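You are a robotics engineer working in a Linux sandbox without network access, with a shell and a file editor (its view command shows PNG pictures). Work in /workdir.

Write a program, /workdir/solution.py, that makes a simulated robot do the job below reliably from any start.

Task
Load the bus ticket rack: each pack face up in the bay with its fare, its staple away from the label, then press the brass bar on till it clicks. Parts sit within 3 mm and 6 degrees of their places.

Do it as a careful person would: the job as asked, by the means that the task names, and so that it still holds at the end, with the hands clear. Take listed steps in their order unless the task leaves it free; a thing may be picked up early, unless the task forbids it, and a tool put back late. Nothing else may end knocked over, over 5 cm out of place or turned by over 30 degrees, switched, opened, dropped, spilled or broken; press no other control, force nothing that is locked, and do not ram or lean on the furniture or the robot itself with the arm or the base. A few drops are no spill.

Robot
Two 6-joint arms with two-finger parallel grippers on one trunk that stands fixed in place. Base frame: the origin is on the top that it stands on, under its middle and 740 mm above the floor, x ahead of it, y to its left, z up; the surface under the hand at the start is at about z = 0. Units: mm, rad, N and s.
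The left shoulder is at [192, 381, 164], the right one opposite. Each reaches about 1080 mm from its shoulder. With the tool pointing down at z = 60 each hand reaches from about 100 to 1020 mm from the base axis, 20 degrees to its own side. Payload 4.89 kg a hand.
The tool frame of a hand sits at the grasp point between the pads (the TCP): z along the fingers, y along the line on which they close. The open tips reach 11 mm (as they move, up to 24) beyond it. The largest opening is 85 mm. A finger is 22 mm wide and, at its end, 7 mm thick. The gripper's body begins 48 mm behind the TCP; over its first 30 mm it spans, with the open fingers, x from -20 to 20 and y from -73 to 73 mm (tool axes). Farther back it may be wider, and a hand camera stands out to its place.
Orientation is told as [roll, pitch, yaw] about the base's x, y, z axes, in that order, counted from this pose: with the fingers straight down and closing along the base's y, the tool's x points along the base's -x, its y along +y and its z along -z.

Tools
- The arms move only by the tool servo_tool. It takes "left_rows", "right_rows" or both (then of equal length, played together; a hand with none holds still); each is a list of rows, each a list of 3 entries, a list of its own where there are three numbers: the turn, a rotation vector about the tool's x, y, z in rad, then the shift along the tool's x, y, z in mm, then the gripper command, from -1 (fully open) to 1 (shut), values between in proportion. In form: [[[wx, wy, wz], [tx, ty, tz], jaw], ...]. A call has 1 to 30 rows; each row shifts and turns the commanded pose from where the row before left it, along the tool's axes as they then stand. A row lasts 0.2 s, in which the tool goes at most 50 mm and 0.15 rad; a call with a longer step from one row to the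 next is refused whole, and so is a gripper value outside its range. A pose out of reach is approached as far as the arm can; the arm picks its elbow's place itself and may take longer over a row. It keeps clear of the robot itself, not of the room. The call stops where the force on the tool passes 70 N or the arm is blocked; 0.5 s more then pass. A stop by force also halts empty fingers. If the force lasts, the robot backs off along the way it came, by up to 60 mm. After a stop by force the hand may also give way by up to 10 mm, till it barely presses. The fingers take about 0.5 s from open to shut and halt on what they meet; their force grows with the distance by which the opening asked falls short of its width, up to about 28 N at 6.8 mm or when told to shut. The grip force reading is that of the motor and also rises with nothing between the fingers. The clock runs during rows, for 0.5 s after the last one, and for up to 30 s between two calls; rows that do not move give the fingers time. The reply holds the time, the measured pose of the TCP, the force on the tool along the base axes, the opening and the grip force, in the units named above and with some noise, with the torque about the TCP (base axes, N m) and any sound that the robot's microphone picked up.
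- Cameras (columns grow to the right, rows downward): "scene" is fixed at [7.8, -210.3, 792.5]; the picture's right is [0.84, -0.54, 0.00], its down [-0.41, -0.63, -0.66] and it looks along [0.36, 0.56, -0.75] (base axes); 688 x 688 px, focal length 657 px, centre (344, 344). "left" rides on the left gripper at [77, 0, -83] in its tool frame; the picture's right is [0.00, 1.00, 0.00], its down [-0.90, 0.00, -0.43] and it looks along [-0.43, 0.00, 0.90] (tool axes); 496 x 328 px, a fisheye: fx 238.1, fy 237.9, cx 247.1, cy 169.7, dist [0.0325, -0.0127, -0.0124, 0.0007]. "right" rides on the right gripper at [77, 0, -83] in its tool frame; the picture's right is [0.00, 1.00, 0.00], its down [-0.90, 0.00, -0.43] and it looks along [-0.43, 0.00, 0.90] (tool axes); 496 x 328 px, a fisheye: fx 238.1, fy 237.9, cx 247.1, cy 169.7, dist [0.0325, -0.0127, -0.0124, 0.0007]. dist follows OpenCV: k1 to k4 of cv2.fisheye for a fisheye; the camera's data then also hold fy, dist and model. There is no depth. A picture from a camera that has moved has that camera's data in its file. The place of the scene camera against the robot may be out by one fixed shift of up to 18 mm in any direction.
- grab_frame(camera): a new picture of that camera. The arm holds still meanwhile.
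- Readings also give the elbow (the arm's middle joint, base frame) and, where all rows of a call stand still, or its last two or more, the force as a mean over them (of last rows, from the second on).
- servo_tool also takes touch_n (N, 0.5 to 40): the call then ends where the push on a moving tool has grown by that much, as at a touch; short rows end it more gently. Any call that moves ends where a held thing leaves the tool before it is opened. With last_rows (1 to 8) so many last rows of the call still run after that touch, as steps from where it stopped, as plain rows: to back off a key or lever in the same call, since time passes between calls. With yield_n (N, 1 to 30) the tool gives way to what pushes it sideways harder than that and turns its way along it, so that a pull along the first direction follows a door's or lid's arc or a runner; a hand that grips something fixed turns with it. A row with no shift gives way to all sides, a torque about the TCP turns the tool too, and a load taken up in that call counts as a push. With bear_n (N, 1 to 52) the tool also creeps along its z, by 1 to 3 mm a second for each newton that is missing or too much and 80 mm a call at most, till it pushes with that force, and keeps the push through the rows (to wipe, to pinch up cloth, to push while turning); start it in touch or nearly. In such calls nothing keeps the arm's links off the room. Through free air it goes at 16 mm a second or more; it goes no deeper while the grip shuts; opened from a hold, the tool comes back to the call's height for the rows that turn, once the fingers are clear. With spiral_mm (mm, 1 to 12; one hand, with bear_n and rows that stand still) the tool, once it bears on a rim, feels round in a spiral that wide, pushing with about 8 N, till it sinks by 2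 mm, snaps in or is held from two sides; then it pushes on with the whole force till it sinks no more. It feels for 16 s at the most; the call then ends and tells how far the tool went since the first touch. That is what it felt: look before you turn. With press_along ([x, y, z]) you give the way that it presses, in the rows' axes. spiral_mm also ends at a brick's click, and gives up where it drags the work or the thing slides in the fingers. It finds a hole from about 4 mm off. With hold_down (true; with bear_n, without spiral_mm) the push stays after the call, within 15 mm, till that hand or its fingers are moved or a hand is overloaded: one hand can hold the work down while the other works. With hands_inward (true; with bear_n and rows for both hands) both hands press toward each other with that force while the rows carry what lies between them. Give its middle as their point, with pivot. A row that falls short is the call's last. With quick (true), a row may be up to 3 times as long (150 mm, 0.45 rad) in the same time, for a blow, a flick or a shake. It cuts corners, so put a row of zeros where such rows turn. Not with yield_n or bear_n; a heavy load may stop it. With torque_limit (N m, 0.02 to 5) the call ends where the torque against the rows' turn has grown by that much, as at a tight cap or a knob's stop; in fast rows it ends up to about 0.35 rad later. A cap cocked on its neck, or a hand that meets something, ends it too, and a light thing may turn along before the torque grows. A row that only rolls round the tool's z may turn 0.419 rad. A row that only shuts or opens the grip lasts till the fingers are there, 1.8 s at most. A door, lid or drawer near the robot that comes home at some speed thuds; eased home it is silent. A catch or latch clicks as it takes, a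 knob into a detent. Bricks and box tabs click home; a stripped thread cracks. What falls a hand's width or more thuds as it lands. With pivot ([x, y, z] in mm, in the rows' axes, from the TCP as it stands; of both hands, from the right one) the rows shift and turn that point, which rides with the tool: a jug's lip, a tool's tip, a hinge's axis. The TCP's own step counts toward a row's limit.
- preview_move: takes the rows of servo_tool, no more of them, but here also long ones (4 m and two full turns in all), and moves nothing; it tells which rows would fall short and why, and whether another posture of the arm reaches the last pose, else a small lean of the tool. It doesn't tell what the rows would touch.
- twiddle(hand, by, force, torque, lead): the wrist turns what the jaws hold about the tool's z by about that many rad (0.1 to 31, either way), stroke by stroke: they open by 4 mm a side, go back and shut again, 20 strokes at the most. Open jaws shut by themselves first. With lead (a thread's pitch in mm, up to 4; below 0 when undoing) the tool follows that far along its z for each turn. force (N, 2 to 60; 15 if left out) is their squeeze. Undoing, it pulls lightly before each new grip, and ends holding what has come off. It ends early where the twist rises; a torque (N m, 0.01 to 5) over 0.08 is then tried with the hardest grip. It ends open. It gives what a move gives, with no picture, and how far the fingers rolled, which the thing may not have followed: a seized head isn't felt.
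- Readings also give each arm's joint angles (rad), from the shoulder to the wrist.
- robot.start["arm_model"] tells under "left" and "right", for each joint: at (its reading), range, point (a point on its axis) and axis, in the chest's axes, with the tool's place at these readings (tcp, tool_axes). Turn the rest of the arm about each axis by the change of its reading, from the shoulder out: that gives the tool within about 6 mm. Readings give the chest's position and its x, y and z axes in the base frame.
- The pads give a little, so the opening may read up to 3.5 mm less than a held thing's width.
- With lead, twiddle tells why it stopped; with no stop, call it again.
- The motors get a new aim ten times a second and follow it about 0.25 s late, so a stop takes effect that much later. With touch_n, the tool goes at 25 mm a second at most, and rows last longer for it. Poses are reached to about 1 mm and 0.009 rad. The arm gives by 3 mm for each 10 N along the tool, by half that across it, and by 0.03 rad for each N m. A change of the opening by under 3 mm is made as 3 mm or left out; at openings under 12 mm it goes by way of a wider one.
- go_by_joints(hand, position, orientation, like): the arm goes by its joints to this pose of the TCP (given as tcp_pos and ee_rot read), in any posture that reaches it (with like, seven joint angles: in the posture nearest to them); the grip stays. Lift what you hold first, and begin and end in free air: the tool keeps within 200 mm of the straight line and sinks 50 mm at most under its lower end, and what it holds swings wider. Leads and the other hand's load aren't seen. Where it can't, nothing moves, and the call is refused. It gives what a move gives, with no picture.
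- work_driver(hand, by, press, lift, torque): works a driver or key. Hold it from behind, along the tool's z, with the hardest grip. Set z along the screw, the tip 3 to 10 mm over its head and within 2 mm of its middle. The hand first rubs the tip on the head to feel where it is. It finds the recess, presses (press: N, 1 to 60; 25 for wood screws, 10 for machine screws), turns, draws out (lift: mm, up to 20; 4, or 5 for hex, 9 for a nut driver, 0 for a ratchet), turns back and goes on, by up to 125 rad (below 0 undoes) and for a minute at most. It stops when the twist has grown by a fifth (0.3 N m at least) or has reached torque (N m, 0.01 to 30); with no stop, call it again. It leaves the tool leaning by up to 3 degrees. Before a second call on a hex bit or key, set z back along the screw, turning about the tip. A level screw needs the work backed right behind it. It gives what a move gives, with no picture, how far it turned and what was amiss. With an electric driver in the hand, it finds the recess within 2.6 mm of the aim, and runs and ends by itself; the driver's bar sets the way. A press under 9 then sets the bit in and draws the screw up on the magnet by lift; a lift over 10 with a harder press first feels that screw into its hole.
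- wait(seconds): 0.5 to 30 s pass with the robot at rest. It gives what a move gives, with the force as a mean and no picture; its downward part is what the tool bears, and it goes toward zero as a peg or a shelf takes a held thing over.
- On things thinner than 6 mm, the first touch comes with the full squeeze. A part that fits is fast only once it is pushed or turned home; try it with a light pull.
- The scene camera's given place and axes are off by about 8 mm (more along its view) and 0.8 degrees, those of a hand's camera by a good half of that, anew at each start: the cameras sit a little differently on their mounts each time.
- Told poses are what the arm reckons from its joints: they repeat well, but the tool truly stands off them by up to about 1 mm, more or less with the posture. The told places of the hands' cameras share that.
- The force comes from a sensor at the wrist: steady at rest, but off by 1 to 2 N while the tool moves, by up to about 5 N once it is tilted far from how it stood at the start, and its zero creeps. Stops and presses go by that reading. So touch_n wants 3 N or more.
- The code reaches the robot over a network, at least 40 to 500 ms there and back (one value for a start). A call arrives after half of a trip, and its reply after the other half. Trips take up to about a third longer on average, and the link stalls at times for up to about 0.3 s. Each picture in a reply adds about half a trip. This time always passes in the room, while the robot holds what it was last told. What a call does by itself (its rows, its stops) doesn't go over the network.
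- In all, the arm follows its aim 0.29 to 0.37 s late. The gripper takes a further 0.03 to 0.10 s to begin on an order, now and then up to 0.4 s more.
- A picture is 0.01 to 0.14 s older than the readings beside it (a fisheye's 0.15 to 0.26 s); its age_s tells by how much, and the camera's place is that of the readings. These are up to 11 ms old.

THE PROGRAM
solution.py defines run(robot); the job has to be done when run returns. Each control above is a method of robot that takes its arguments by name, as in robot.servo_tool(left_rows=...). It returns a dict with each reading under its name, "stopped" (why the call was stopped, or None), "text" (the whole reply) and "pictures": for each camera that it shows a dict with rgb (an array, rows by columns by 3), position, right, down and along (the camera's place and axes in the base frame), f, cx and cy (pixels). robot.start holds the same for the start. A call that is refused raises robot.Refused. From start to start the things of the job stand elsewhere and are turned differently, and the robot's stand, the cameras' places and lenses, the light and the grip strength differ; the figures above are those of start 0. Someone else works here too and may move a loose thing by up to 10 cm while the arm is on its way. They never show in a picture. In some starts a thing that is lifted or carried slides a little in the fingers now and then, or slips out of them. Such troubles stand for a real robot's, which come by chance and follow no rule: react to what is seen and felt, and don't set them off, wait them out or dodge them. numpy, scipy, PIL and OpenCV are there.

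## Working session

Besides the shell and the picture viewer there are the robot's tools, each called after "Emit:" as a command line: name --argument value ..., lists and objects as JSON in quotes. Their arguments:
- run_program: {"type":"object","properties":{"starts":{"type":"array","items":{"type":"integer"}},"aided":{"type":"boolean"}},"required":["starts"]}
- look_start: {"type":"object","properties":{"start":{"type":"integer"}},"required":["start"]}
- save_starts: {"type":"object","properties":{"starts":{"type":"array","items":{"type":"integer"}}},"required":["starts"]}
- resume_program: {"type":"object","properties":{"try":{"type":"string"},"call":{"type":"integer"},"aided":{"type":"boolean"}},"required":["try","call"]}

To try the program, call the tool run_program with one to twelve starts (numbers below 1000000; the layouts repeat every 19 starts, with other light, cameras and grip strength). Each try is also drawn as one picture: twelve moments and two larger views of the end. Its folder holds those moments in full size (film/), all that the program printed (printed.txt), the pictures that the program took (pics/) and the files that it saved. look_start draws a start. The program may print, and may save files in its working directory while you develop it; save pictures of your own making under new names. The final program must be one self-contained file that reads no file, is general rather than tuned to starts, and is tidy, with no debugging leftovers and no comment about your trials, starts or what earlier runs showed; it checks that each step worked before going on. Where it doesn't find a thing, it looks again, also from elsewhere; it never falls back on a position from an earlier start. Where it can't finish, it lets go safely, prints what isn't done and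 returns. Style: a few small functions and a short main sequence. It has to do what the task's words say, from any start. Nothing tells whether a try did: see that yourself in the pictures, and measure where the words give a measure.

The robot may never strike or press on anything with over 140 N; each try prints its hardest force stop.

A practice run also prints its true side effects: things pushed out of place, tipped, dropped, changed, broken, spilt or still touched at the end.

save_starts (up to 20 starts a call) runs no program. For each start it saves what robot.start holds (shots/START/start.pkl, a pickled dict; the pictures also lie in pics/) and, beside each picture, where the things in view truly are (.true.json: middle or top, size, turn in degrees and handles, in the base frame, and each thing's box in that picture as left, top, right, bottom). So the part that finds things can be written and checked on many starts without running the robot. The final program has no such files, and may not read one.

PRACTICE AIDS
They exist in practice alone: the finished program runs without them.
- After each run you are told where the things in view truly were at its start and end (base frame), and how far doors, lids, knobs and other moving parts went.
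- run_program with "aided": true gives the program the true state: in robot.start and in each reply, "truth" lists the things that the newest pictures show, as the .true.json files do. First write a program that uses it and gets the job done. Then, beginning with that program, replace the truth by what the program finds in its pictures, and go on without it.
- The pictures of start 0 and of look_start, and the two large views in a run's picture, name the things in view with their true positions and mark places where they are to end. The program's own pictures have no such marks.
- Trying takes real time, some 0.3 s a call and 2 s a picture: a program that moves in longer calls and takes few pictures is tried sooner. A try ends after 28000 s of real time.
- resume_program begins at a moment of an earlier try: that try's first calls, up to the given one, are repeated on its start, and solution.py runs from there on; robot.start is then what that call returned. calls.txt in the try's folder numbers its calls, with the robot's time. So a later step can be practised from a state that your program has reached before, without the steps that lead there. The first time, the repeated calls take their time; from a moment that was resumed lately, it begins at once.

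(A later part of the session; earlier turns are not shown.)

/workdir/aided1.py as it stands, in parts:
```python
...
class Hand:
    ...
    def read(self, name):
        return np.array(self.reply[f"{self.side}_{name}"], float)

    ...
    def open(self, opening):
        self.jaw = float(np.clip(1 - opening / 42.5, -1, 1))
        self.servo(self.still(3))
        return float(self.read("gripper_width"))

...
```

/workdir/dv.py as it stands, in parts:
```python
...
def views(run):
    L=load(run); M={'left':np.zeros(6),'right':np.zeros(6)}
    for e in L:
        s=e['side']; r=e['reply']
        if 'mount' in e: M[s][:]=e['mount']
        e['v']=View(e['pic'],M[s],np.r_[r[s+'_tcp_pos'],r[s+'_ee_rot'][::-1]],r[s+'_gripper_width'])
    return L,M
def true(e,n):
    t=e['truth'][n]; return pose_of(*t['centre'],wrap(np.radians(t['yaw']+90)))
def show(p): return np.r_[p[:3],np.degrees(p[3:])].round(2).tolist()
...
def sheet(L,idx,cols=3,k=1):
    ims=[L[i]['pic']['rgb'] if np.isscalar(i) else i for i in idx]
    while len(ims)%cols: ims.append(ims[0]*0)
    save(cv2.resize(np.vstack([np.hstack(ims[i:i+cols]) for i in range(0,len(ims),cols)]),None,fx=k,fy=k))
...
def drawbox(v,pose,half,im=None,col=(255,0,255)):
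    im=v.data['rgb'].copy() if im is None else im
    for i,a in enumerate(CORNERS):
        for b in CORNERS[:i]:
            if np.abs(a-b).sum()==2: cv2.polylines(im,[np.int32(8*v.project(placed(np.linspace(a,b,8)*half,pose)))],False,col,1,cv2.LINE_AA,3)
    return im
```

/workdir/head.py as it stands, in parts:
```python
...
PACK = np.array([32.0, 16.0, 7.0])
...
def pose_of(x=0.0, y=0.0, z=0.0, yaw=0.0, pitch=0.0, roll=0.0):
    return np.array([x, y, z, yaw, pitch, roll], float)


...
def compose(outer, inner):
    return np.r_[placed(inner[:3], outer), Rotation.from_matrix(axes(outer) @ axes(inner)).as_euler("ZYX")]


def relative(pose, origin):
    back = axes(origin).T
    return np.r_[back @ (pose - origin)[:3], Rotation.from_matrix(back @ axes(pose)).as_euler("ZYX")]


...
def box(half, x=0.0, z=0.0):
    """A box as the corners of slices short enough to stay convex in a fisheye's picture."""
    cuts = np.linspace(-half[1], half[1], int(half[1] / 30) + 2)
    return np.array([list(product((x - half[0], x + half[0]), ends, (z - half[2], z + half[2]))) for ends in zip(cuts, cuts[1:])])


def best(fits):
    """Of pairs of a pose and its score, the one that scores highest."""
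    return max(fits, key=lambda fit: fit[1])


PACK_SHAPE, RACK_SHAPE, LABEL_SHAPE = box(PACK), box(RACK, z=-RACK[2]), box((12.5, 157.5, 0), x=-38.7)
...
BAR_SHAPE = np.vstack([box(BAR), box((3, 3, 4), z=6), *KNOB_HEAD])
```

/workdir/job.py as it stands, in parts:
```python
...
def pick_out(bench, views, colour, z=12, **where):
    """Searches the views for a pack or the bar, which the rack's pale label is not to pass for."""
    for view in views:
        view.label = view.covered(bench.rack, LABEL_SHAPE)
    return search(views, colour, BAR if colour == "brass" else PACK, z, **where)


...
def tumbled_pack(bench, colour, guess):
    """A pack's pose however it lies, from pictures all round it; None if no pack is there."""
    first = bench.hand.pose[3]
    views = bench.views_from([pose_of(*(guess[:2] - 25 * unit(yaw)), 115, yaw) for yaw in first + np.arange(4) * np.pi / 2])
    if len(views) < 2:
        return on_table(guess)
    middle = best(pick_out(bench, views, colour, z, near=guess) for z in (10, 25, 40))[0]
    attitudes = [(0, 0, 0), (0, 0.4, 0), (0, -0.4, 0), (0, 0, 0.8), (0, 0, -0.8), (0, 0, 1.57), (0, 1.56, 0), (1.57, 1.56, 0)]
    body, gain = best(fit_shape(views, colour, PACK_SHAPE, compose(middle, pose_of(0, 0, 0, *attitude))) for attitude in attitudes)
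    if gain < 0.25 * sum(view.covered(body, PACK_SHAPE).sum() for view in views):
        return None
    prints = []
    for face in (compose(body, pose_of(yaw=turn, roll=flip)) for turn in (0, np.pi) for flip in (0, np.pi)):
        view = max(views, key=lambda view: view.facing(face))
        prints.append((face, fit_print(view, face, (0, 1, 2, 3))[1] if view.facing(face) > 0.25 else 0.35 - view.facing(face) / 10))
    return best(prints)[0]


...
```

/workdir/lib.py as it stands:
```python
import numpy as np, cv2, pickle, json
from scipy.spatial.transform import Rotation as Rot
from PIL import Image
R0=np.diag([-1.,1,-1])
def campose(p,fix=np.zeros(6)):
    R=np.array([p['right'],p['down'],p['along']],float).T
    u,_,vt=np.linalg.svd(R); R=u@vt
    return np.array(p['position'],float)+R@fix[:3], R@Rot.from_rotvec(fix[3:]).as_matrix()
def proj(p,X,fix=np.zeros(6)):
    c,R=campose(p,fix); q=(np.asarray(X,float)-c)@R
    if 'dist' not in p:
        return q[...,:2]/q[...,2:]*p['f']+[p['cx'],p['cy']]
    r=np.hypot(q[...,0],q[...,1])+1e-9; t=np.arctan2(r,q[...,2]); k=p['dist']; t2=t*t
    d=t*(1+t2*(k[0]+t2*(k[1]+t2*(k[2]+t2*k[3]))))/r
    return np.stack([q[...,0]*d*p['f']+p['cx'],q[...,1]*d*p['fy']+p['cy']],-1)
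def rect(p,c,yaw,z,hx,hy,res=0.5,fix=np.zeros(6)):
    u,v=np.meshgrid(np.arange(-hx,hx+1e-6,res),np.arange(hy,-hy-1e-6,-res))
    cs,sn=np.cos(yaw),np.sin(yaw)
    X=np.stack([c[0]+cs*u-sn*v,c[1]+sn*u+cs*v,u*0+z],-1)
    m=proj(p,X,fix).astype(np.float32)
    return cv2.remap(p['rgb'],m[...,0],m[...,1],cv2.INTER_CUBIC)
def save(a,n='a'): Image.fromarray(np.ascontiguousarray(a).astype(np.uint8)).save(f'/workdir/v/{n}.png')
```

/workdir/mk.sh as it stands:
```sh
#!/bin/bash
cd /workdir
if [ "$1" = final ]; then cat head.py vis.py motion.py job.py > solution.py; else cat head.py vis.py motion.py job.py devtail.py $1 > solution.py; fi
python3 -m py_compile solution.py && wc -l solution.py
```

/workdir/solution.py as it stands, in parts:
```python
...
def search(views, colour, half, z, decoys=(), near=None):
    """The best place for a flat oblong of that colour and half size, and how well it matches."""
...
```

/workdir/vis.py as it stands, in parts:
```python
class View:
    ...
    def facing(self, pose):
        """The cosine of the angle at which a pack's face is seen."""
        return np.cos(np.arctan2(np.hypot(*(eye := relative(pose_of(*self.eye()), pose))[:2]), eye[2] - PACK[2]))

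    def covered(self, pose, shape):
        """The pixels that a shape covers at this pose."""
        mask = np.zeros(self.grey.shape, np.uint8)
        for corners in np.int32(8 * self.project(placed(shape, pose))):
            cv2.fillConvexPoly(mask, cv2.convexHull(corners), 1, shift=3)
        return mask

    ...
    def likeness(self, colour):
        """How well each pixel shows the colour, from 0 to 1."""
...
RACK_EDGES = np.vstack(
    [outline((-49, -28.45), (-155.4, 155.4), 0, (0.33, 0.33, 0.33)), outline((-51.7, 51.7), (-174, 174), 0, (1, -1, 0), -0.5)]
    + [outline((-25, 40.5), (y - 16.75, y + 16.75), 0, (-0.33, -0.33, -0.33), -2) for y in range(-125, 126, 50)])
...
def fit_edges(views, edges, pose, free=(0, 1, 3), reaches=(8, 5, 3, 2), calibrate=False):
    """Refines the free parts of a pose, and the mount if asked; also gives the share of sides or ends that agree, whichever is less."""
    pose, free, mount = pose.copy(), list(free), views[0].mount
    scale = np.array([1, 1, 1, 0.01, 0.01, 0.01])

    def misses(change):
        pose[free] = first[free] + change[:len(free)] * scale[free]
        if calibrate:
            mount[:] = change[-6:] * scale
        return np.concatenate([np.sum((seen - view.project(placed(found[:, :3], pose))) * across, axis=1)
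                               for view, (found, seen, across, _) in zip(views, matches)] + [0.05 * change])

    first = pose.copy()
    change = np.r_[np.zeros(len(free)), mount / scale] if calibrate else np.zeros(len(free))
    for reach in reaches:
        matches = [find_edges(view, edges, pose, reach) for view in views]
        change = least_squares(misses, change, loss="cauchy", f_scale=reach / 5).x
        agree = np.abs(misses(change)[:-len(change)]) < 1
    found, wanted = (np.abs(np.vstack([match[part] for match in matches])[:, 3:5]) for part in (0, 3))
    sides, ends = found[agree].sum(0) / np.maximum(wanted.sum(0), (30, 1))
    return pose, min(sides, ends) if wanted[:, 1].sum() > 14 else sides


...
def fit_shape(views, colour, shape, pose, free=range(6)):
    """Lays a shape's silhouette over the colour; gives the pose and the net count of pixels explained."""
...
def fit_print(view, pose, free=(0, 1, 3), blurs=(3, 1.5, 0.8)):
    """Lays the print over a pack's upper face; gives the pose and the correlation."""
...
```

```bash
cd /workdir && cat > t28.py <<'EOF'
from dv import *
L,M=views('026_start164')
for i in range(30,42):
    e=L[i]; print(i,e['side'],show(e['v'].tool),[k for k in e.keys()])
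print(L[35].get('truth',{}).keys())
sheet(L,[33,34,35,36,37,38])
EOF
python3 t28.py; cat ds.py devtail.py x_drop.py
```

```text
30 right [398.0, 170.8, 84.1, -0.8, 0.11, -0.29] ['tag', 'side', 'pic', 'mount', 'reply', 'truth', 'file', 'v']
31 right [186.8, 226.9, 96.1, -176.01, -0.11, 0.0] ['tag', 'side', 'pic', 'mount', 'reply', 'truth', 'file', 'v']
32 right [369.1, 346.7, 100.3, 16.73, -0.11, -0.11] ['tag', 'side', 'pic', 'mount', 'reply', 'truth', 'file', 'v']
33 right [369.3, 347.5, 96.5, 16.73, -0.11, -0.11] ['tag', 'side', 'pic', 'mount', 'reply', 'truth', 'file', 'v']
34 right [364.3, 343.1, 114.9, 16.21, -0.11, -0.11] ['tag', 'side', 'pic', 'mount', 'reply', 'truth', 'file', 'v']
35 right [394.6, 326.6, 115.1, 106.51, 0.0, 0.11] ['tag', 'side', 'pic', 'mount', 'reply', 'truth', 'file', 'v']
36 right [411.7, 357.0, 114.5, -163.58, -0.17, 0.0] ['tag', 'side', 'pic', 'mount', 'reply', 'truth', 'file', 'v']
37 right [380.5, 374.0, 115.2, -73.68, 0.0, 0.0] ['tag', 'side', 'pic', 'mount', 'reply', 'truth', 'file', 'v']
38 right [259.7, 20.3, 169.7, -0.11, 0.17, -0.06] ['tag', 'side', 'pic', 'mount', 'reply', 'truth', 'file', 'v']
39 right [259.4, 230.0, 170.0, -0.11, 0.0, 0.0] ['tag', 'side', 'pic', 'mount', 'reply', 'truth', 'file', 'v']
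40 right [420.4, 219.8, 169.9, -0.11, 0.0, 0.0] ['tag', 'side', 'pic', 'mount', 'reply', 'truth', 'file', 'v']
41 right [420.9, 19.9, 170.3, -0.11, 0.0, 0.0] ['tag', 'side', 'pic', 'mount', 'reply', 'truth', 'file', 'v']
dict_keys(['ticket rack', 'cream ticket pack', 'yellow ticket pack', 'purple ticket pack', 'orange ticket pack', 'green ticket pack', 'blue ticket pack', 'keeper bar', 'letter r block', 'letter u block', 'letter l block', 'letter j block', 'letter k block', 'type chase', 'leaflet'])
import pickle,glob,os,numpy as np
from PIL import Image
def load(run):
    log=pickle.load(open(f'/workdir/runs/{run}/log.pkl','rb'))
    fs=sorted((f for f in glob.glob(f'/workdir/runs/{run}/pics/*.png') if not os.path.basename(f).startswith('000')),key=lambda f:int(os.path.basename(f).split('_')[0]))
    if len(fs)!=len(log): print('pics',len(fs),'log',len(log)); fs=fs[-len(log):]
    for e,f in zip(log,fs):
        e['pic']=dict(e['pic'],rgb=np.array(Image.open(f).convert('RGB'))); e['file']=f
    return log
RUNS=['006_start0']+[f'008_start{s}' for s in (19,20,22,30,32,36)]


# ---- development tail ----
import pickle, traceback, functools
LOG, TRUTH = [], {}
def _f(x):
    if isinstance(x, np.ndarray) and x.shape == (6,): return '(' + ' '.join(f'{v:.1f}' for v in np.r_[x[:3], np.degrees(x[3:])]).replace(' 0.0 0.0', '') + ')'
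    if isinstance(x, (tuple, list)): return '[' + ','.join(_f(v) for v in x) + ']'
    if isinstance(x, (float, np.floating)): return f'{x:.2f}'
    if isinstance(x, (str, int, bool, np.bool_)) or x is None: return str(x)
    return '.'
OUT = open('trace.txt', 'w'); STACK = []; NOW = [0]
def say(*a): OUT.write(f'{NOW[0]:.0f} ' + ' ' * len(STACK) + ' '.join(map(str, a)) + '\n'); OUT.flush()
def traced(fn):
    @functools.wraps(fn)
    def w(*a, **k):
        STACK.append(fn.__name__)
        try: r = fn(*a, **k)
        finally: STACK.pop()
        say(fn.__name__, *[x for x in a if isinstance(x, str)], '->', _f(r)); return r
    return w
for _n in 'search fit_edges calibrate check_rack flat_pack tumbled_pack draw_out plan_grasp inspect_pack approach_pack take set_aside held_pack insert in_bay load_pack check_bays find_bar held_bar tumbled_bar right_bar press_home lower_bar fit_bar'.split():
    if _n in globals(): globals()[_n] = traced(globals()[_n])
_look, _servo, _route = Hand.look, Hand.servo, Hand.route
def look(self):
    r = self.robot.grab_frame(camera=self.side); p = r['pictures'][self.side]
    for t in r.get('truth', []): TRUTH[t['name']] = t
    LOG.append(dict(tag='/'.join(STACK), side=self.side, pic={k: v for k, v in p.items() if k != 'rgb'}, mount=self.mount.copy(),
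                    reply={k: v for k, v in self.reply.items() if k not in ('truth', 'pictures')}, truth=dict(TRUTH)))
    say('look', len(LOG) - 1, _f(self.measured()))
    return View(p, self.mount, self.measured(), self.width())
def servo(self, rows, **o):
    r = _servo(self, rows, **o); NOW[0] = self.reply['time']
    extra = [l[:110] for l in self.reply['text'].split('\n') if l.startswith('heard')]
    if o or r or extra:
        say('servo', o, _f(self.measured()), np.array(self.reply[self.side + '_wrist_force']).tolist(), self.width(), (r or '')[:90] if 'changed by as much' not in (r or '') else 'touch', *extra)
    return r
def route(self, goal, *b):
    w = _route(self, goal, *b)
    if w is None: say('no route', _f(goal))
    return w
_move = Hand.move
def move(self, *p, **o):
    r = _move(self, *p, **o)
    if not r and not o: say('move failed', _f(p[-1]), _f(self.measured()), self.reply['text'][:200].replace('\n', '|'))
    return r
Hand.look, Hand.servo, Hand.route, Hand.move = look, servo, route, move
_run = run
def run(robot):
    try: (experiment if 'experiment' in globals() else _run)(robot)
    except Exception: traceback.print_exc(); say(traceback.format_exc())
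    finally: pickle.dump(LOG, open('log.pkl', 'wb'))
def truth_of(bench, name):
    bench.hand.look()
    t = TRUTH.get(name, {})
    return f"{t.get('centre')} yaw {t.get('yaw')} size {t.get('size')}"
def experiment(robot):
    rng = np.random.default_rng(int(abs(robot.start['right_tcp_pos'][0]) * 10) + int(robot.start['pictures']['scene']['rgb'][::7, ::7].sum()))
    bench = Bench(robot)
    find_things(bench)
    reach = lambda colour: np.linalg.norm(bench.places[colour][:2] - bench.hands["right"].base)
    for colour in sorted(FARES, key=reach):
        try:
            pack, (tool, width, turn) = approach_pack(bench, colour, [])
            hand = bench.hand
            bench.places[colour] = pack
            if take(hand, tool, width) and hand.holds(width):
                spot = compose(bench.rack, pose_of(rng.uniform(-65, 25), np.clip(125 - 50 * FARES.index(colour) + rng.uniform(-45, 45), -175, 175), rng.choice([45, 60]), rng.uniform(-0.7, 0.7) + (tool[3] - pack[3])))
                hand.go(spot)
                hand.grip(width + 14); hand.rise(100)
                say('DROP', colour, _f(relative(spot, bench.rack)), truth_of(bench, colour + ' ticket pack'))
                bench.places[colour] = pose_of(*hand.pose[:2], 7, hand.pose[3])
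            t0 = NOW[0]
            load_pack(bench, colour)
            say('RECOVERED', colour, round(NOW[0] - t0))
        except Stuck as e:
            say('STUCK', colour, e); let_go(bench.hand)
    try:
        load_packs(bench)
        t0 = NOW[0]
        fit_bar(bench)
        say('RECOVERED bar', round(NOW[0] - t0)); print('Done')
    except Stuck as e:
        say('STUCK', e); print(e)
    let_go(bench.hand)
```

View /workdir/v/a.png

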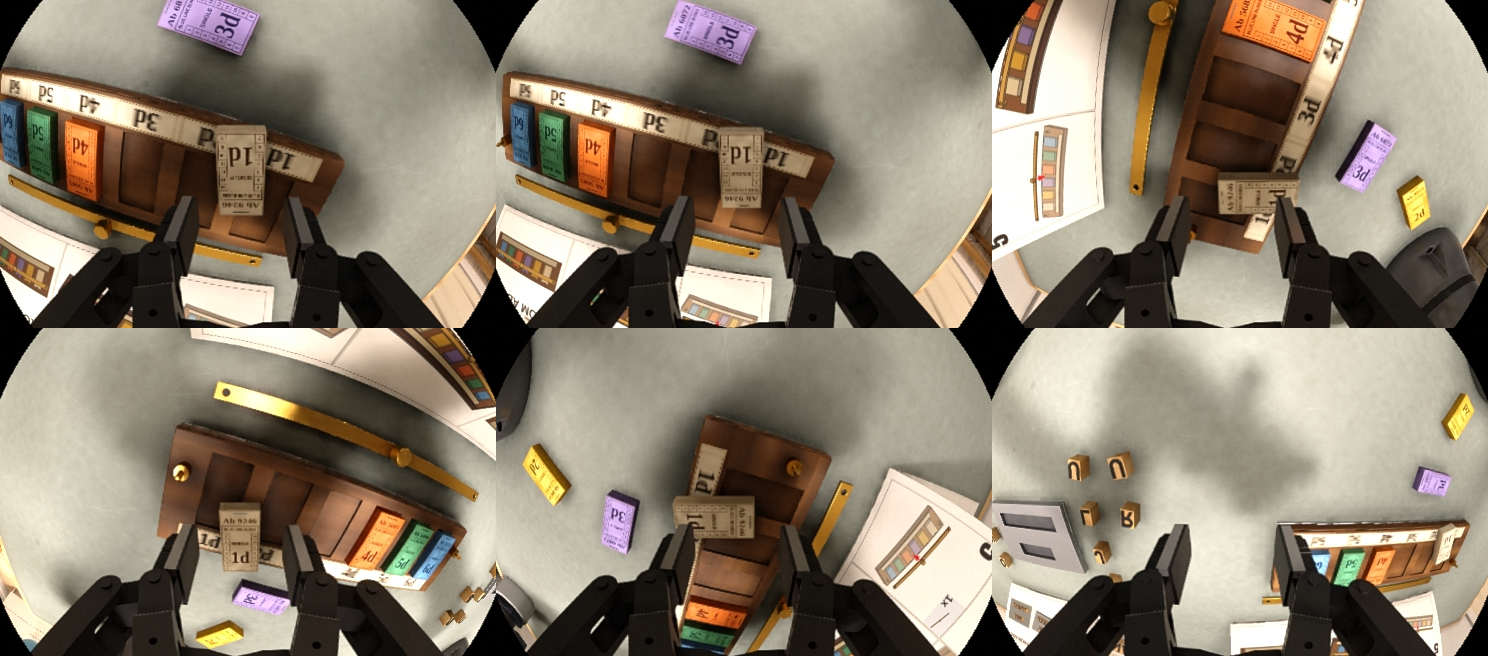

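```bash
cd /workdir && grep -n "look 3[0-9]" -A3 runs/026_start164/trace.txt | head -60; cat > t28.py <<'EOF'
from dv import *
L,M=views('026_start164')
class B: pass
bench=B(); bench.rack=true(L[35],'ticket rack'); bench.rack[2]=24
print(show(bench.rack))
vs=[L[i]['v'] for i in range(34,38)]
vs[0].mount[:]=L[36]['mount']
colour='cream'; guess=true(L[35],'cream ticket pack'); print(show(guess))
r,a=best(fit_edges(vs,RACK_EDGES,compose(bench.rack,pose_of(yaw=t))) for t in (0,np.pi)); print(show(r),a); bench.rack=r
middle = best(pick_out(bench, vs, colour, z, near=guess) for z in (10, 25, 40))[0]; print(show(middle))
attitudes = [(0, 0, 0), (0, 0.4, 0), (0, -0.4, 0), (0, 0, 0.8), (0, 0, -0.8), (0, 0, 1.57), (0, 1.56, 0), (1.57, 1.56, 0)]
body, gain = best(fit_shape(vs, colour, PACK_SHAPE, compose(middle, pose_of(0, 0, 0, *attitude))) for attitude in attitudes)
print(show(body),gain,sum(v.covered(body,PACK_SHAPE).sum() for v in vs),sum((v.covered(body,PACK_SHAPE)*(1-v.label)).sum() for v in vs))
for face in (compose(body, pose_of(yaw=turn, roll=flip)) for turn in (0, np.pi) for flip in (0, np.pi)):
    view = max(vs, key=lambda view: view.facing(face))
    p,m=fit_print(view, face, (0, 1, 2, 3)); print(show(face),view.facing(face),show(p),m)
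sheet(L,[drawbox(v,body,PACK) for v in vs]+[np.uint8(255*np.dstack([v.likeness('cream').clip(0,1)]*3)) for v in vs[:2]])
EOF
python3 t28.py
```

```text
150:296  look 30 (398.0 170.8 84.1 -0.8 0.1 -0.3)
151-296   fit_edges -> [(391.0 245.4 24.0 -0.6),0.94]
152-296  check_rack -> True
153-296  in_bay green -> True
--
157:308   look 31 (186.8 226.9 96.1 -176.0 -0.1 0.0)
158-308   search cream -> [(186.0 228.0 12.0 3.1),0.88]
159-308   flat_pack cream -> [(186.4 227.4 7.0 -176.6),0.76]
160-308  inspect_pack cream -> [(186.4 227.4 7.0 -176.6),True]
--
165:332 look 32 (369.1 346.7 100.3 16.7 -0.1 -0.1)
166-332 DROP cream (-22.7 101.5 45.0 17.0) [368.0, 346.0, 31.0] yaw -73.0 size [32.0, 64.0, 14.0]
167-332   plan_grasp -> [(369.2 347.1 28.3 16.5),32.00,0.00]
168:335    look 33 (369.3 347.5 96.5 16.7 -0.1 -0.1)
169-335    search cream -> [(388.0 350.0 12.0 17.4),0.62]
170-335    flat_pack cream -> [(377.1 348.6 7.0 23.5),0.44]
171:338     look 34 (364.3 343.1 114.9 16.2 -0.1 -0.1)
172:345     look 35 (394.6 326.6 115.1 106.5 0.0 0.1)
173:353     look 36 (411.7 357.0 114.5 -163.6 -0.2 0.0)
174:367     look 37 (380.5 374.0 115.2 -73.7)
175-367     search cream -> [(372.0 348.0 10.0 17.4),0.30]
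176-367     search cream -> [(368.0 346.0 25.0 17.4),0.45]
177-367     search cream -> [(368.0 346.0 40.0 17.4),0.53]
--
180:376   look 38 (259.7 20.3 169.7 -0.1 0.2 -0.1)
181:380   look 39 (259.4 230.0 170.0 -0.1)
182-380   no route (420.0 420.0 170.0 0.0)
183-384   look 40 (420.4 219.8 169.9 -0.1)
184-387   look 41 (420.9 19.9 170.3 -0.1)
[391.0, 246.0, 24.0, -1.0, 0.0, 0.0]
[368.0, 346.0, 31.0, 17.0, 0.0, 0.0]
[390.98, 245.06, 24.0, -0.54, 0.0, 0.0] 0.7409326424870466
[368.0, 346.0, 40.0, 17.43, 0.0, 0.0]
[368.19, 346.12, 31.72, 16.3, -0.71, -178.09] 2017.0291376933455 13334 8317
[368.19, 346.12, 31.72, 16.3, -0.71, -178.09] -0.8180854932916276 [338.63, 338.43, -20.23, 12.32, -0.58, -178.04] 0.23829105880496432
[368.19, 346.12, 31.72, 16.3, -0.71, 1.91] 0.9003581867200764 [368.66, 346.02, 30.43, 17.48, -0.75, 1.9] 0.7546934908510399
[368.19, 346.12, 31.72, -163.7, 0.71, 178.09] -0.8180854932916274 [361.96, 347.54, 35.59, -155.58, 0.98, 178.21] 0.16597629368002298
[368.19, 346.12, 31.72, -163.7, 0.71, -1.91] 0.9003581867200764 [370.57, 346.54, 33.88, -160.68, 0.81, -1.87] 0.1909975690412374
```

View /workdir/v/a.png

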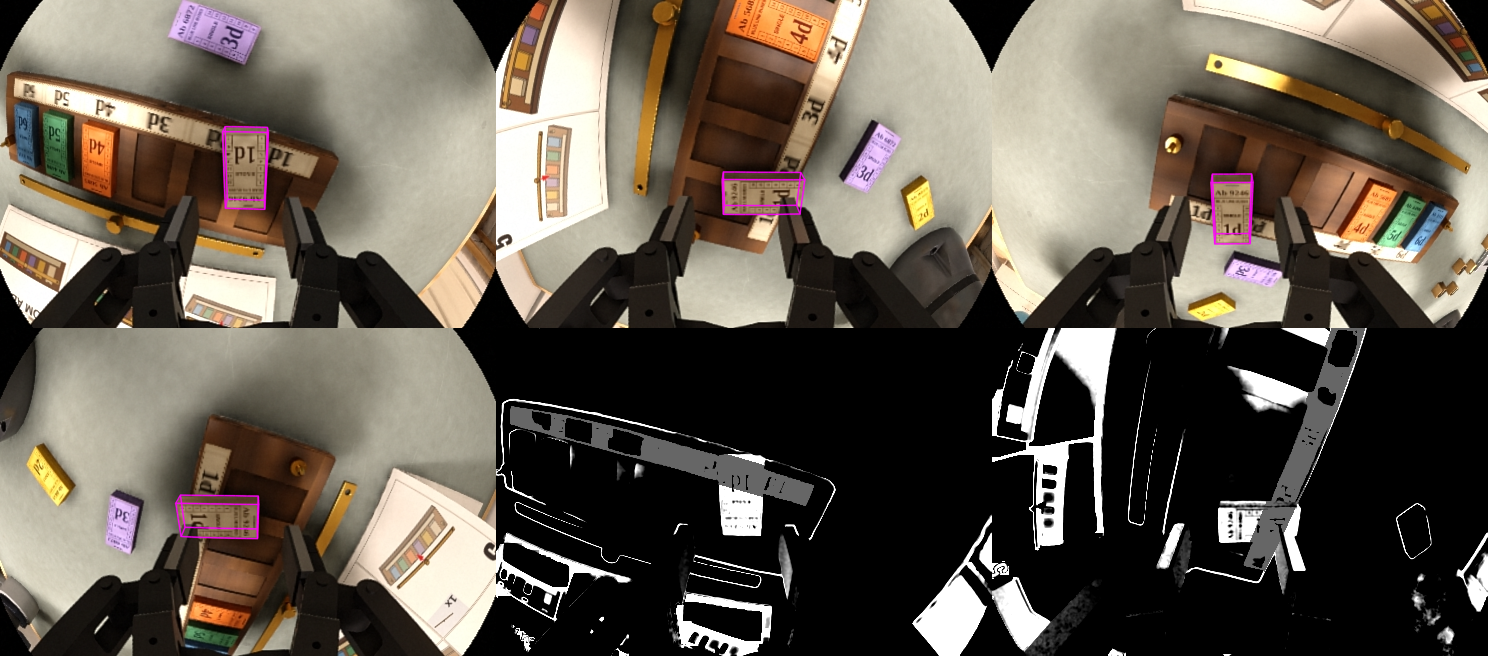

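```bash
cd /workdir && python3 - <<'EOF'
s=open('job.py').read()
old='''    if gain < 0.25 * sum(view.covered(body, PACK_SHAPE).sum() for view in views):
        return None
    prints = []
'''
assert old in s
s=s.replace(old,'    prints = []\n')
old='''    return best(prints)[0]
'''
assert old in s
s=s.replace(old,'''    face, match = best(prints)
    needed = 0 if match > 0.55 else 0.25 * sum(view.covered(body, PACK_SHAPE).sum() for view in views)
    return face if gain > needed else None
''')
open('job.py','w').write(s)
EOF
for f in head vis motion job; do cp $f.py bak/${f}_027.py; done
./mk.sh x_drop.py; grep -n "" runs/026_start164/calls.txt | sed -n 1,5p; grep -n "^ *[0-9]*.*33[0-9]\.[0-9]" runs/026_start164/calls.txt | head -20
```

```text
1052 solution.py
1:1 6.8 s servo_tool
2:2 8.9 s servo_tool
3:3 10.6 s servo_tool
4:4 14.5 s servo_tool
5:5 14.8 s preview_move
180:180 330.5 s servo_tool
181:181 332.0 s servo_tool
182:182 332.3 s grab_frame
183:183 332.8 s preview_move
184:184 333.2 s preview_move
185:185 334.8 s servo_tool
186:186 335.1 s grab_frame
187:187 336.2 s preview_move
188:188 337.8 s servo_tool
189:189 338.1 s grab_frame
190:190 338.7 s preview_move
801:801 1330.6 s servo_tool
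802:802 1330.9 s grab_frame
803:803 1332.8 s servo_tool
804:804 1334.3 s servo_tool
805:805 1335.8 s servo_tool
806:806 1336.2 s preview_move
807:807 1336.6 s preview_move
1410:1410 2335.7 s servo_tool
1411:1411 2336.0 s grab_frame
```

Emit:
run_program --starts '[164,165,60]' --aided true

```text
start 164: the program ran to its end; ended at 844 s after 432 calls; force stops 0; side effects: none; picture: runs/027_start164/film.png
truly, at the start (base frame, mm): ticket rack middle [391.0, 246.0, 23.0], turned -91.0 degrees; cream ticket pack middle [186.0, 228.0, 7.0], turned 93.0 degrees; yellow ticket pack middle [175.0, 323.0, 7.0], turned -127.0 degrees; purple ticket pack middle [274.0, 294.0, 7.0], turned 174.0 degrees; orange ticket pack middle [150.0, 164.0, 7.0], turned 72.0 degrees; green ticket pack middle [260.0, 153.0, 7.0], turned -29.0 degrees; blue ticket pack middle [269.0, 21.0, 7.0], turned -60.0 degrees; keeper bar middle [481.0, 231.0, 11.0], turned -89.0 degrees; leaflet middle [626.0, 227.0, 133.0], turned -86.0 degrees; letter r block middle [325.0, -112.0, 12.0], turned -101.0 degrees; letter k block middle [455.0, -175.0, 12.0], turned -95.0 degrees; letter j block middle [390.0, -175.0, 12.0], turned -93.0 degrees; letter u block middle [260.0, -112.0, 12.0], turned -83.0 degrees; letter l block middle [325.0, -175.0, 12.0], turned -96.0 degrees; letter u block middle [260.0, -175.0, 12.0], turned -101.0 degrees
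truly, at the end (base frame, mm): ticket rack middle [391.0, 246.0, 23.0], turned -91.0 degrees; cream ticket pack middle [400.0, 371.0, 27.0], turned -91.0 degrees; yellow ticket pack middle [399.0, 322.0, 27.0], turned -91.0 degrees; purple ticket pack middle [399.0, 272.0, 27.0], turned -91.0 degrees; orange ticket pack middle [398.0, 221.0, 27.0], turned -91.0 degrees; green ticket pack middle [398.0, 171.0, 27.0], turned -91.0 degrees; blue ticket pack middle [397.0, 122.0, 27.0], turned -90.0 degrees; keeper bar middle [413.0, 246.0, 46.0], turned -90.0 degrees; leaflet middle [626.0, 227.0, 133.0], turned -86.0 degrees; letter r block middle [325.0, -112.0, 12.0], turned -101.0 degrees; letter u block middle [260.0, -112.0, 12.0], turned -83.0 degrees; letter k block middle [455.0, -175.0, 12.0], turned -95.0 degrees
Done

start 165: the program ran to its end; ended at 869 s after 468 calls; force stops 0; side effects: none; picture: runs/027_start165/film.png
truly, at the start (base frame, mm): ticket rack middle [384.0, 220.0, 23.0], turned -90.0 degrees; cream ticket pack middle [276.0, 437.0, 7.0], turned 158.0 degrees; yellow ticket pack middle [263.0, 259.0, 7.0], turned -153.0 degrees; purple ticket pack middle [275.0, -5.0, 7.0], turned -83.0 degrees; orange ticket pack middle [281.0, 148.0, 7.0], turned -174.0 degrees; green ticket pack middle [117.0, 126.0, 7.0], turned 154.0 degrees; blue ticket pack middle [155.0, 346.0, 7.0], turned 159.0 degrees; keeper bar middle [473.0, 171.0, 11.0], turned -93.0 degrees; leaflet middle [623.0, 275.0, 133.0], turned -91.0 degrees; letter r block middle [325.0, -112.0, 12.0], turned -101.0 degrees; letter k block middle [455.0, -175.0, 12.0], turned -95.0 degrees; letter j block middle [390.0, -175.0, 12.0], turned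 -93.0 degrees; letter u block middle [260.0, -112.0, 12.0], turned -83.0 degrees; letter l block middle [325.0, -175.0, 12.0], turned -96.0 degrees; letter u block middle [260.0, -175.0, 12.0], turned -101.0 degrees
truly, at the end (base frame, mm): ticket rack middle [384.0, 220.0, 23.0], turned -90.0 degrees; cream ticket pack middle [391.0, 345.0, 27.0], turned -90.0 degrees; yellow ticket pack middle [390.0, 295.0, 27.0], turned -89.0 degrees; purple ticket pack middle [391.0, 245.0, 27.0], turned -89.0 degrees; orange ticket pack middle [392.0, 195.0, 27.0], turned -89.0 degrees; green ticket pack middle [392.0, 145.0, 27.0], turned -90.0 degrees; blue ticket pack middle [392.0, 95.0, 27.0], turned -90.0 degrees; keeper bar middle [405.0, 220.0, 46.0], turned -89.0 degrees; leaflet middle [623.0, 275.0, 133.0], turned -91.0 degrees; letter r block middle [325.0, -112.0, 12.0], turned -101.0 degrees; letter u block middle [260.0, -112.0, 12.0], turned -83.0 degrees; letter k block middle [455.0, -175.0, 12.0], turned -95.0 degrees; letter j block middle [390.0, -175.0, 12.0], turned -93.0 degrees; letter l block middle [325.0, -175.0, 12.0], turned -96.0 degrees
Done

start 60: the program ran to its end; ended at 767 s after 496 calls; force stops 0; side effects: none; picture: runs/027_start60/film.png
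truly, at the start (base frame, mm): ticket rack middle [383.0, 228.0, 23.0], turned -91.0 degrees; cream ticket pack middle [277.0, 386.0, 7.0], turned -87.0 degrees; yellow ticket pack middle [167.0, 216.0, 7.0], turned -174.0 degrees; purple ticket pack middle [239.0, 67.0, 7.0], turned 156.0 degrees; orange ticket pack middle [204.0, 427.0, 7.0], turned 170.0 degrees; green ticket pack middle [266.0, 150.0, 7.0], turned -85.0 degrees; blue ticket pack middle [219.0, 321.0, 7.0], turned -109.0 degrees; keeper bar middle [491.0, 268.0, 11.0], turned -96.0 degrees; leaflet middle [634.0, 220.0, 133.0], turned -90.0 degrees; letter r block middle [325.0, -112.0, 12.0], turned -101.0 degrees; letter k block middle [455.0, -175.0, 12.0], turned -95.0 degrees; letter j block middle [390.0, -175.0, 12.0], turned -93.0 degrees; letter u block middle [260.0, -112.0, 12.0], turned -83.0 degrees; letter l block middle [325.0, -175.0, 12.0], turned -96.0 degrees; letter u block middle [260.0, -175.0, 12.0], turned -101.0 degrees
truly, at the end (base frame, mm): ticket rack middle [383.0, 228.0, 23.0], turned -91.0 degrees; cream ticket pack middle [393.0, 353.0, 27.0], turned -92.0 degrees; yellow ticket pack middle [392.0, 303.0, 27.0], turned -92.0 degrees; purple ticket pack middle [390.0, 253.0, 27.0], turned -91.0 degrees; orange ticket pack middle [390.0, 203.0, 27.0], turned -92.0 degrees; green ticket pack middle [389.0, 153.0, 27.0], turned -91.0 degrees; blue ticket pack middle [387.0, 103.0, 27.0], turned -91.0 degrees; keeper bar middle [404.0, 228.0, 46.0], turned -91.0 degrees; leaflet middle [634.0, 220.0, 133.0], turned -90.0 degrees; letter r block middle [325.0, -112.0, 12.0], turned -101.0 degrees; letter u block middle [260.0, -112.0, 12.0], turned -83.0 degrees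; letter k block middle [455.0, -175.0, 12.0], turned -95.0 degrees; letter j block middle [390.0, -175.0, 12.0], turned -93.0 degrees; letter l block middle [325.0, -175.0, 12.0], turned -96.0 degrees
Done
```

```bash
cd /workdir && ./mk.sh final && python3 - <<'EOF'
import ast,re
s=open('solution.py').read(); t=ast.parse(s)
names=set()
for n in t.body:
    if isinstance(n,(ast.FunctionDef,ast.ClassDef)):
        names.add(n.name)
        if isinstance(n,ast.ClassDef): names|={m.name for m in n.body if isinstance(m,ast.FunctionDef)}
    elif isinstance(n,ast.Assign):
        for x in ast.walk(n.targets[0]):
            if isinstance(x,ast.Name): names.add(x.id)
print('unused',[n for n in names if len(re.findall(r'\b'+n+r'\b',s))<2])
print('longest lines',sorted((len(l),i+1) for i,l in enumerate(s.split('\n')))[-8:])
print('longest functions',sorted((n.end_lineno-n.lineno+1,n.name) for n in ast.walk(t) if isinstance(n,ast.FunctionDef))[-6:])
print([l for l in s.split('\n') if re.search(r'open\(|truth|pickle|print\(|#',l)])
EOF
python3 -m pyflakes solution.py 2>&1 | head; md5sum solution.py
```

```text
967 solution.py
unused ['run']
longest lines [(129, 823), (129, 856), (130, 73), (130, 289), (130, 710), (131, 594), (132, 598), (136, 262)]
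longest functions [(20, 'load_pack'), (20, 'lower_bar'), (20, 'search'), (21, 'fit_edges'), (21, 'grasps'), (25, 'fit_bar')]
["# A pose is (x, y, z, yaw, pitch, roll) in mm and rad. A pack's x points to its staple,", "# the rack's x away from its label, the bar's x across it.", '# In the hand the bar shows its near wall too. Only its ends, looked for beside the holes, tell how far off it is.', 'def ticket_print():', 'def fit_print(view, pose, free=(0, 1, 3), blurs=(3, 1.5, 0.8)):', '        wanted = soften(ticket_print())', '    return best(fit_print(view, shape + pose_of(yaw=turn)) for turn in (0, np.pi))', '        prints.append((face, fit_print(view, face, (0, 1, 2, 3))[1] if view.facing(face) > 0.25 else 0.35 - view.facing(face) / 10))', '        pack, match = fit_print(view, compose(view.tool, raised(in_hand, z) + pose_of(x)), (0, 1, 2))', '        tilted, better = fit_print(view, pack, (0, 2, 4), (3, 1))', '    pack, match = fit_print(view, bay)', '        print("Done: all six packs are in their bays and the bar has clicked on.")', '        print(f"Not done: {trouble}. Packs not loaded: {\', \'.join(missing) or \'none\'}; the bar is not known to be on.")']
python3.13: No module named pyflakes
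be9675140e8560373924675390ec30bb  solution.py
```

```bash
cd /workdir && python3 - <<'EOF'
def sub(f,a,b):
    s=open(f).read(); assert s.count(a)==1,(f,a); open(f,'w').write(s.replace(a,b))
sub('vis.py','"""Refines the free parts of a pose, and the mount if asked; also gives the share of sides or ends that agree, whichever is less."""',
    '"""Refines the free parts of a pose, and the mount if asked; also gives the share of edge points that agree."""')
sub('job.py','''        prints.append((face, fit_print(view, face, (0, 1, 2, 3))[1] if view.facing(face) > 0.25 else 0.35 - view.facing(face) / 10))
''','''        facing = view.facing(face)
        prints.append((face, fit_print(view, face, (0, 1, 2, 3))[1] if facing > 0.25 else 0.35 - facing / 10))
''')
sub('job.py','''    body, gain = best(fit_shape(views, colour, PACK_SHAPE, compose(middle, pose_of(0, 0, 0, *attitude))) for attitude in attitudes)
''','''    body, gain = best(fit_shape(views, colour, PACK_SHAPE, compose(middle, pose_of(0, 0, 0, *turns))) for turns in attitudes)
''')
sub('head.py','''    return np.array([list(product((x - half[0], x + half[0]), ends, (z - half[2], z + half[2]))) for ends in zip(cuts, cuts[1:])])
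''','''    xs, zs = (x - half[0], x + half[0]), (z - half[2], z + half[2])
    return np.array([list(product(xs, ends, zs)) for ends in zip(cuts, cuts[1:])])
''')
sub('vis.py','''        """The cosine of the angle at which a pack's face is seen."""
        return np.cos(np.arctan2(np.hypot(*(eye := relative(pose_of(*self.eye()), pose))[:2]), eye[2] - PACK[2]))
''','''        """The cosine of the angle at which a pack's face is seen."""
        eye = relative(pose_of(*self.eye()), pose)
        return np.cos(np.arctan2(np.hypot(*eye[:2]), eye[2] - PACK[2]))
''')
EOF
for f in head vis motion job; do cp $f.py bak/${f}_028.py; done
./mk.sh final && python3 -c "import solution; print(solution.PACK_SHAPE.shape, solution.BAR_SHAPE.shape)"; md5sum solution.py; cp solution.py bak/solution_final_028.py; python3 t28.py | tail -5
```

```text
970 solution.py
(1, 8, 3) (11, 8, 3)
6726abdd418d3da469ffb6a25236a37d  solution.py
[368.19, 346.12, 31.72, 16.3, -0.71, -178.09] 2017.0291376933455 13334 8317
[368.19, 346.12, 31.72, 16.3, -0.71, -178.09] -0.8180854932916276 [338.63, 338.43, -20.23, 12.32, -0.58, -178.04] 0.23829105880496432
[368.19, 346.12, 31.72, 16.3, -0.71, 1.91] 0.9003581867200764 [368.66, 346.02, 30.43, 17.48, -0.75, 1.9] 0.7546934908510399
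[368.19, 346.12, 31.72, -163.7, 0.71, 178.09] -0.8180854932916274 [361.96, 347.54, 35.59, -155.58, 0.98, 178.21] 0.16597629368002298
[368.19, 346.12, 31.72, -163.7, 0.71, -1.91] 0.9003581867200764 [370.57, 346.54, 33.88, -160.68, 0.81, -1.87] 0.1909975690412374
```

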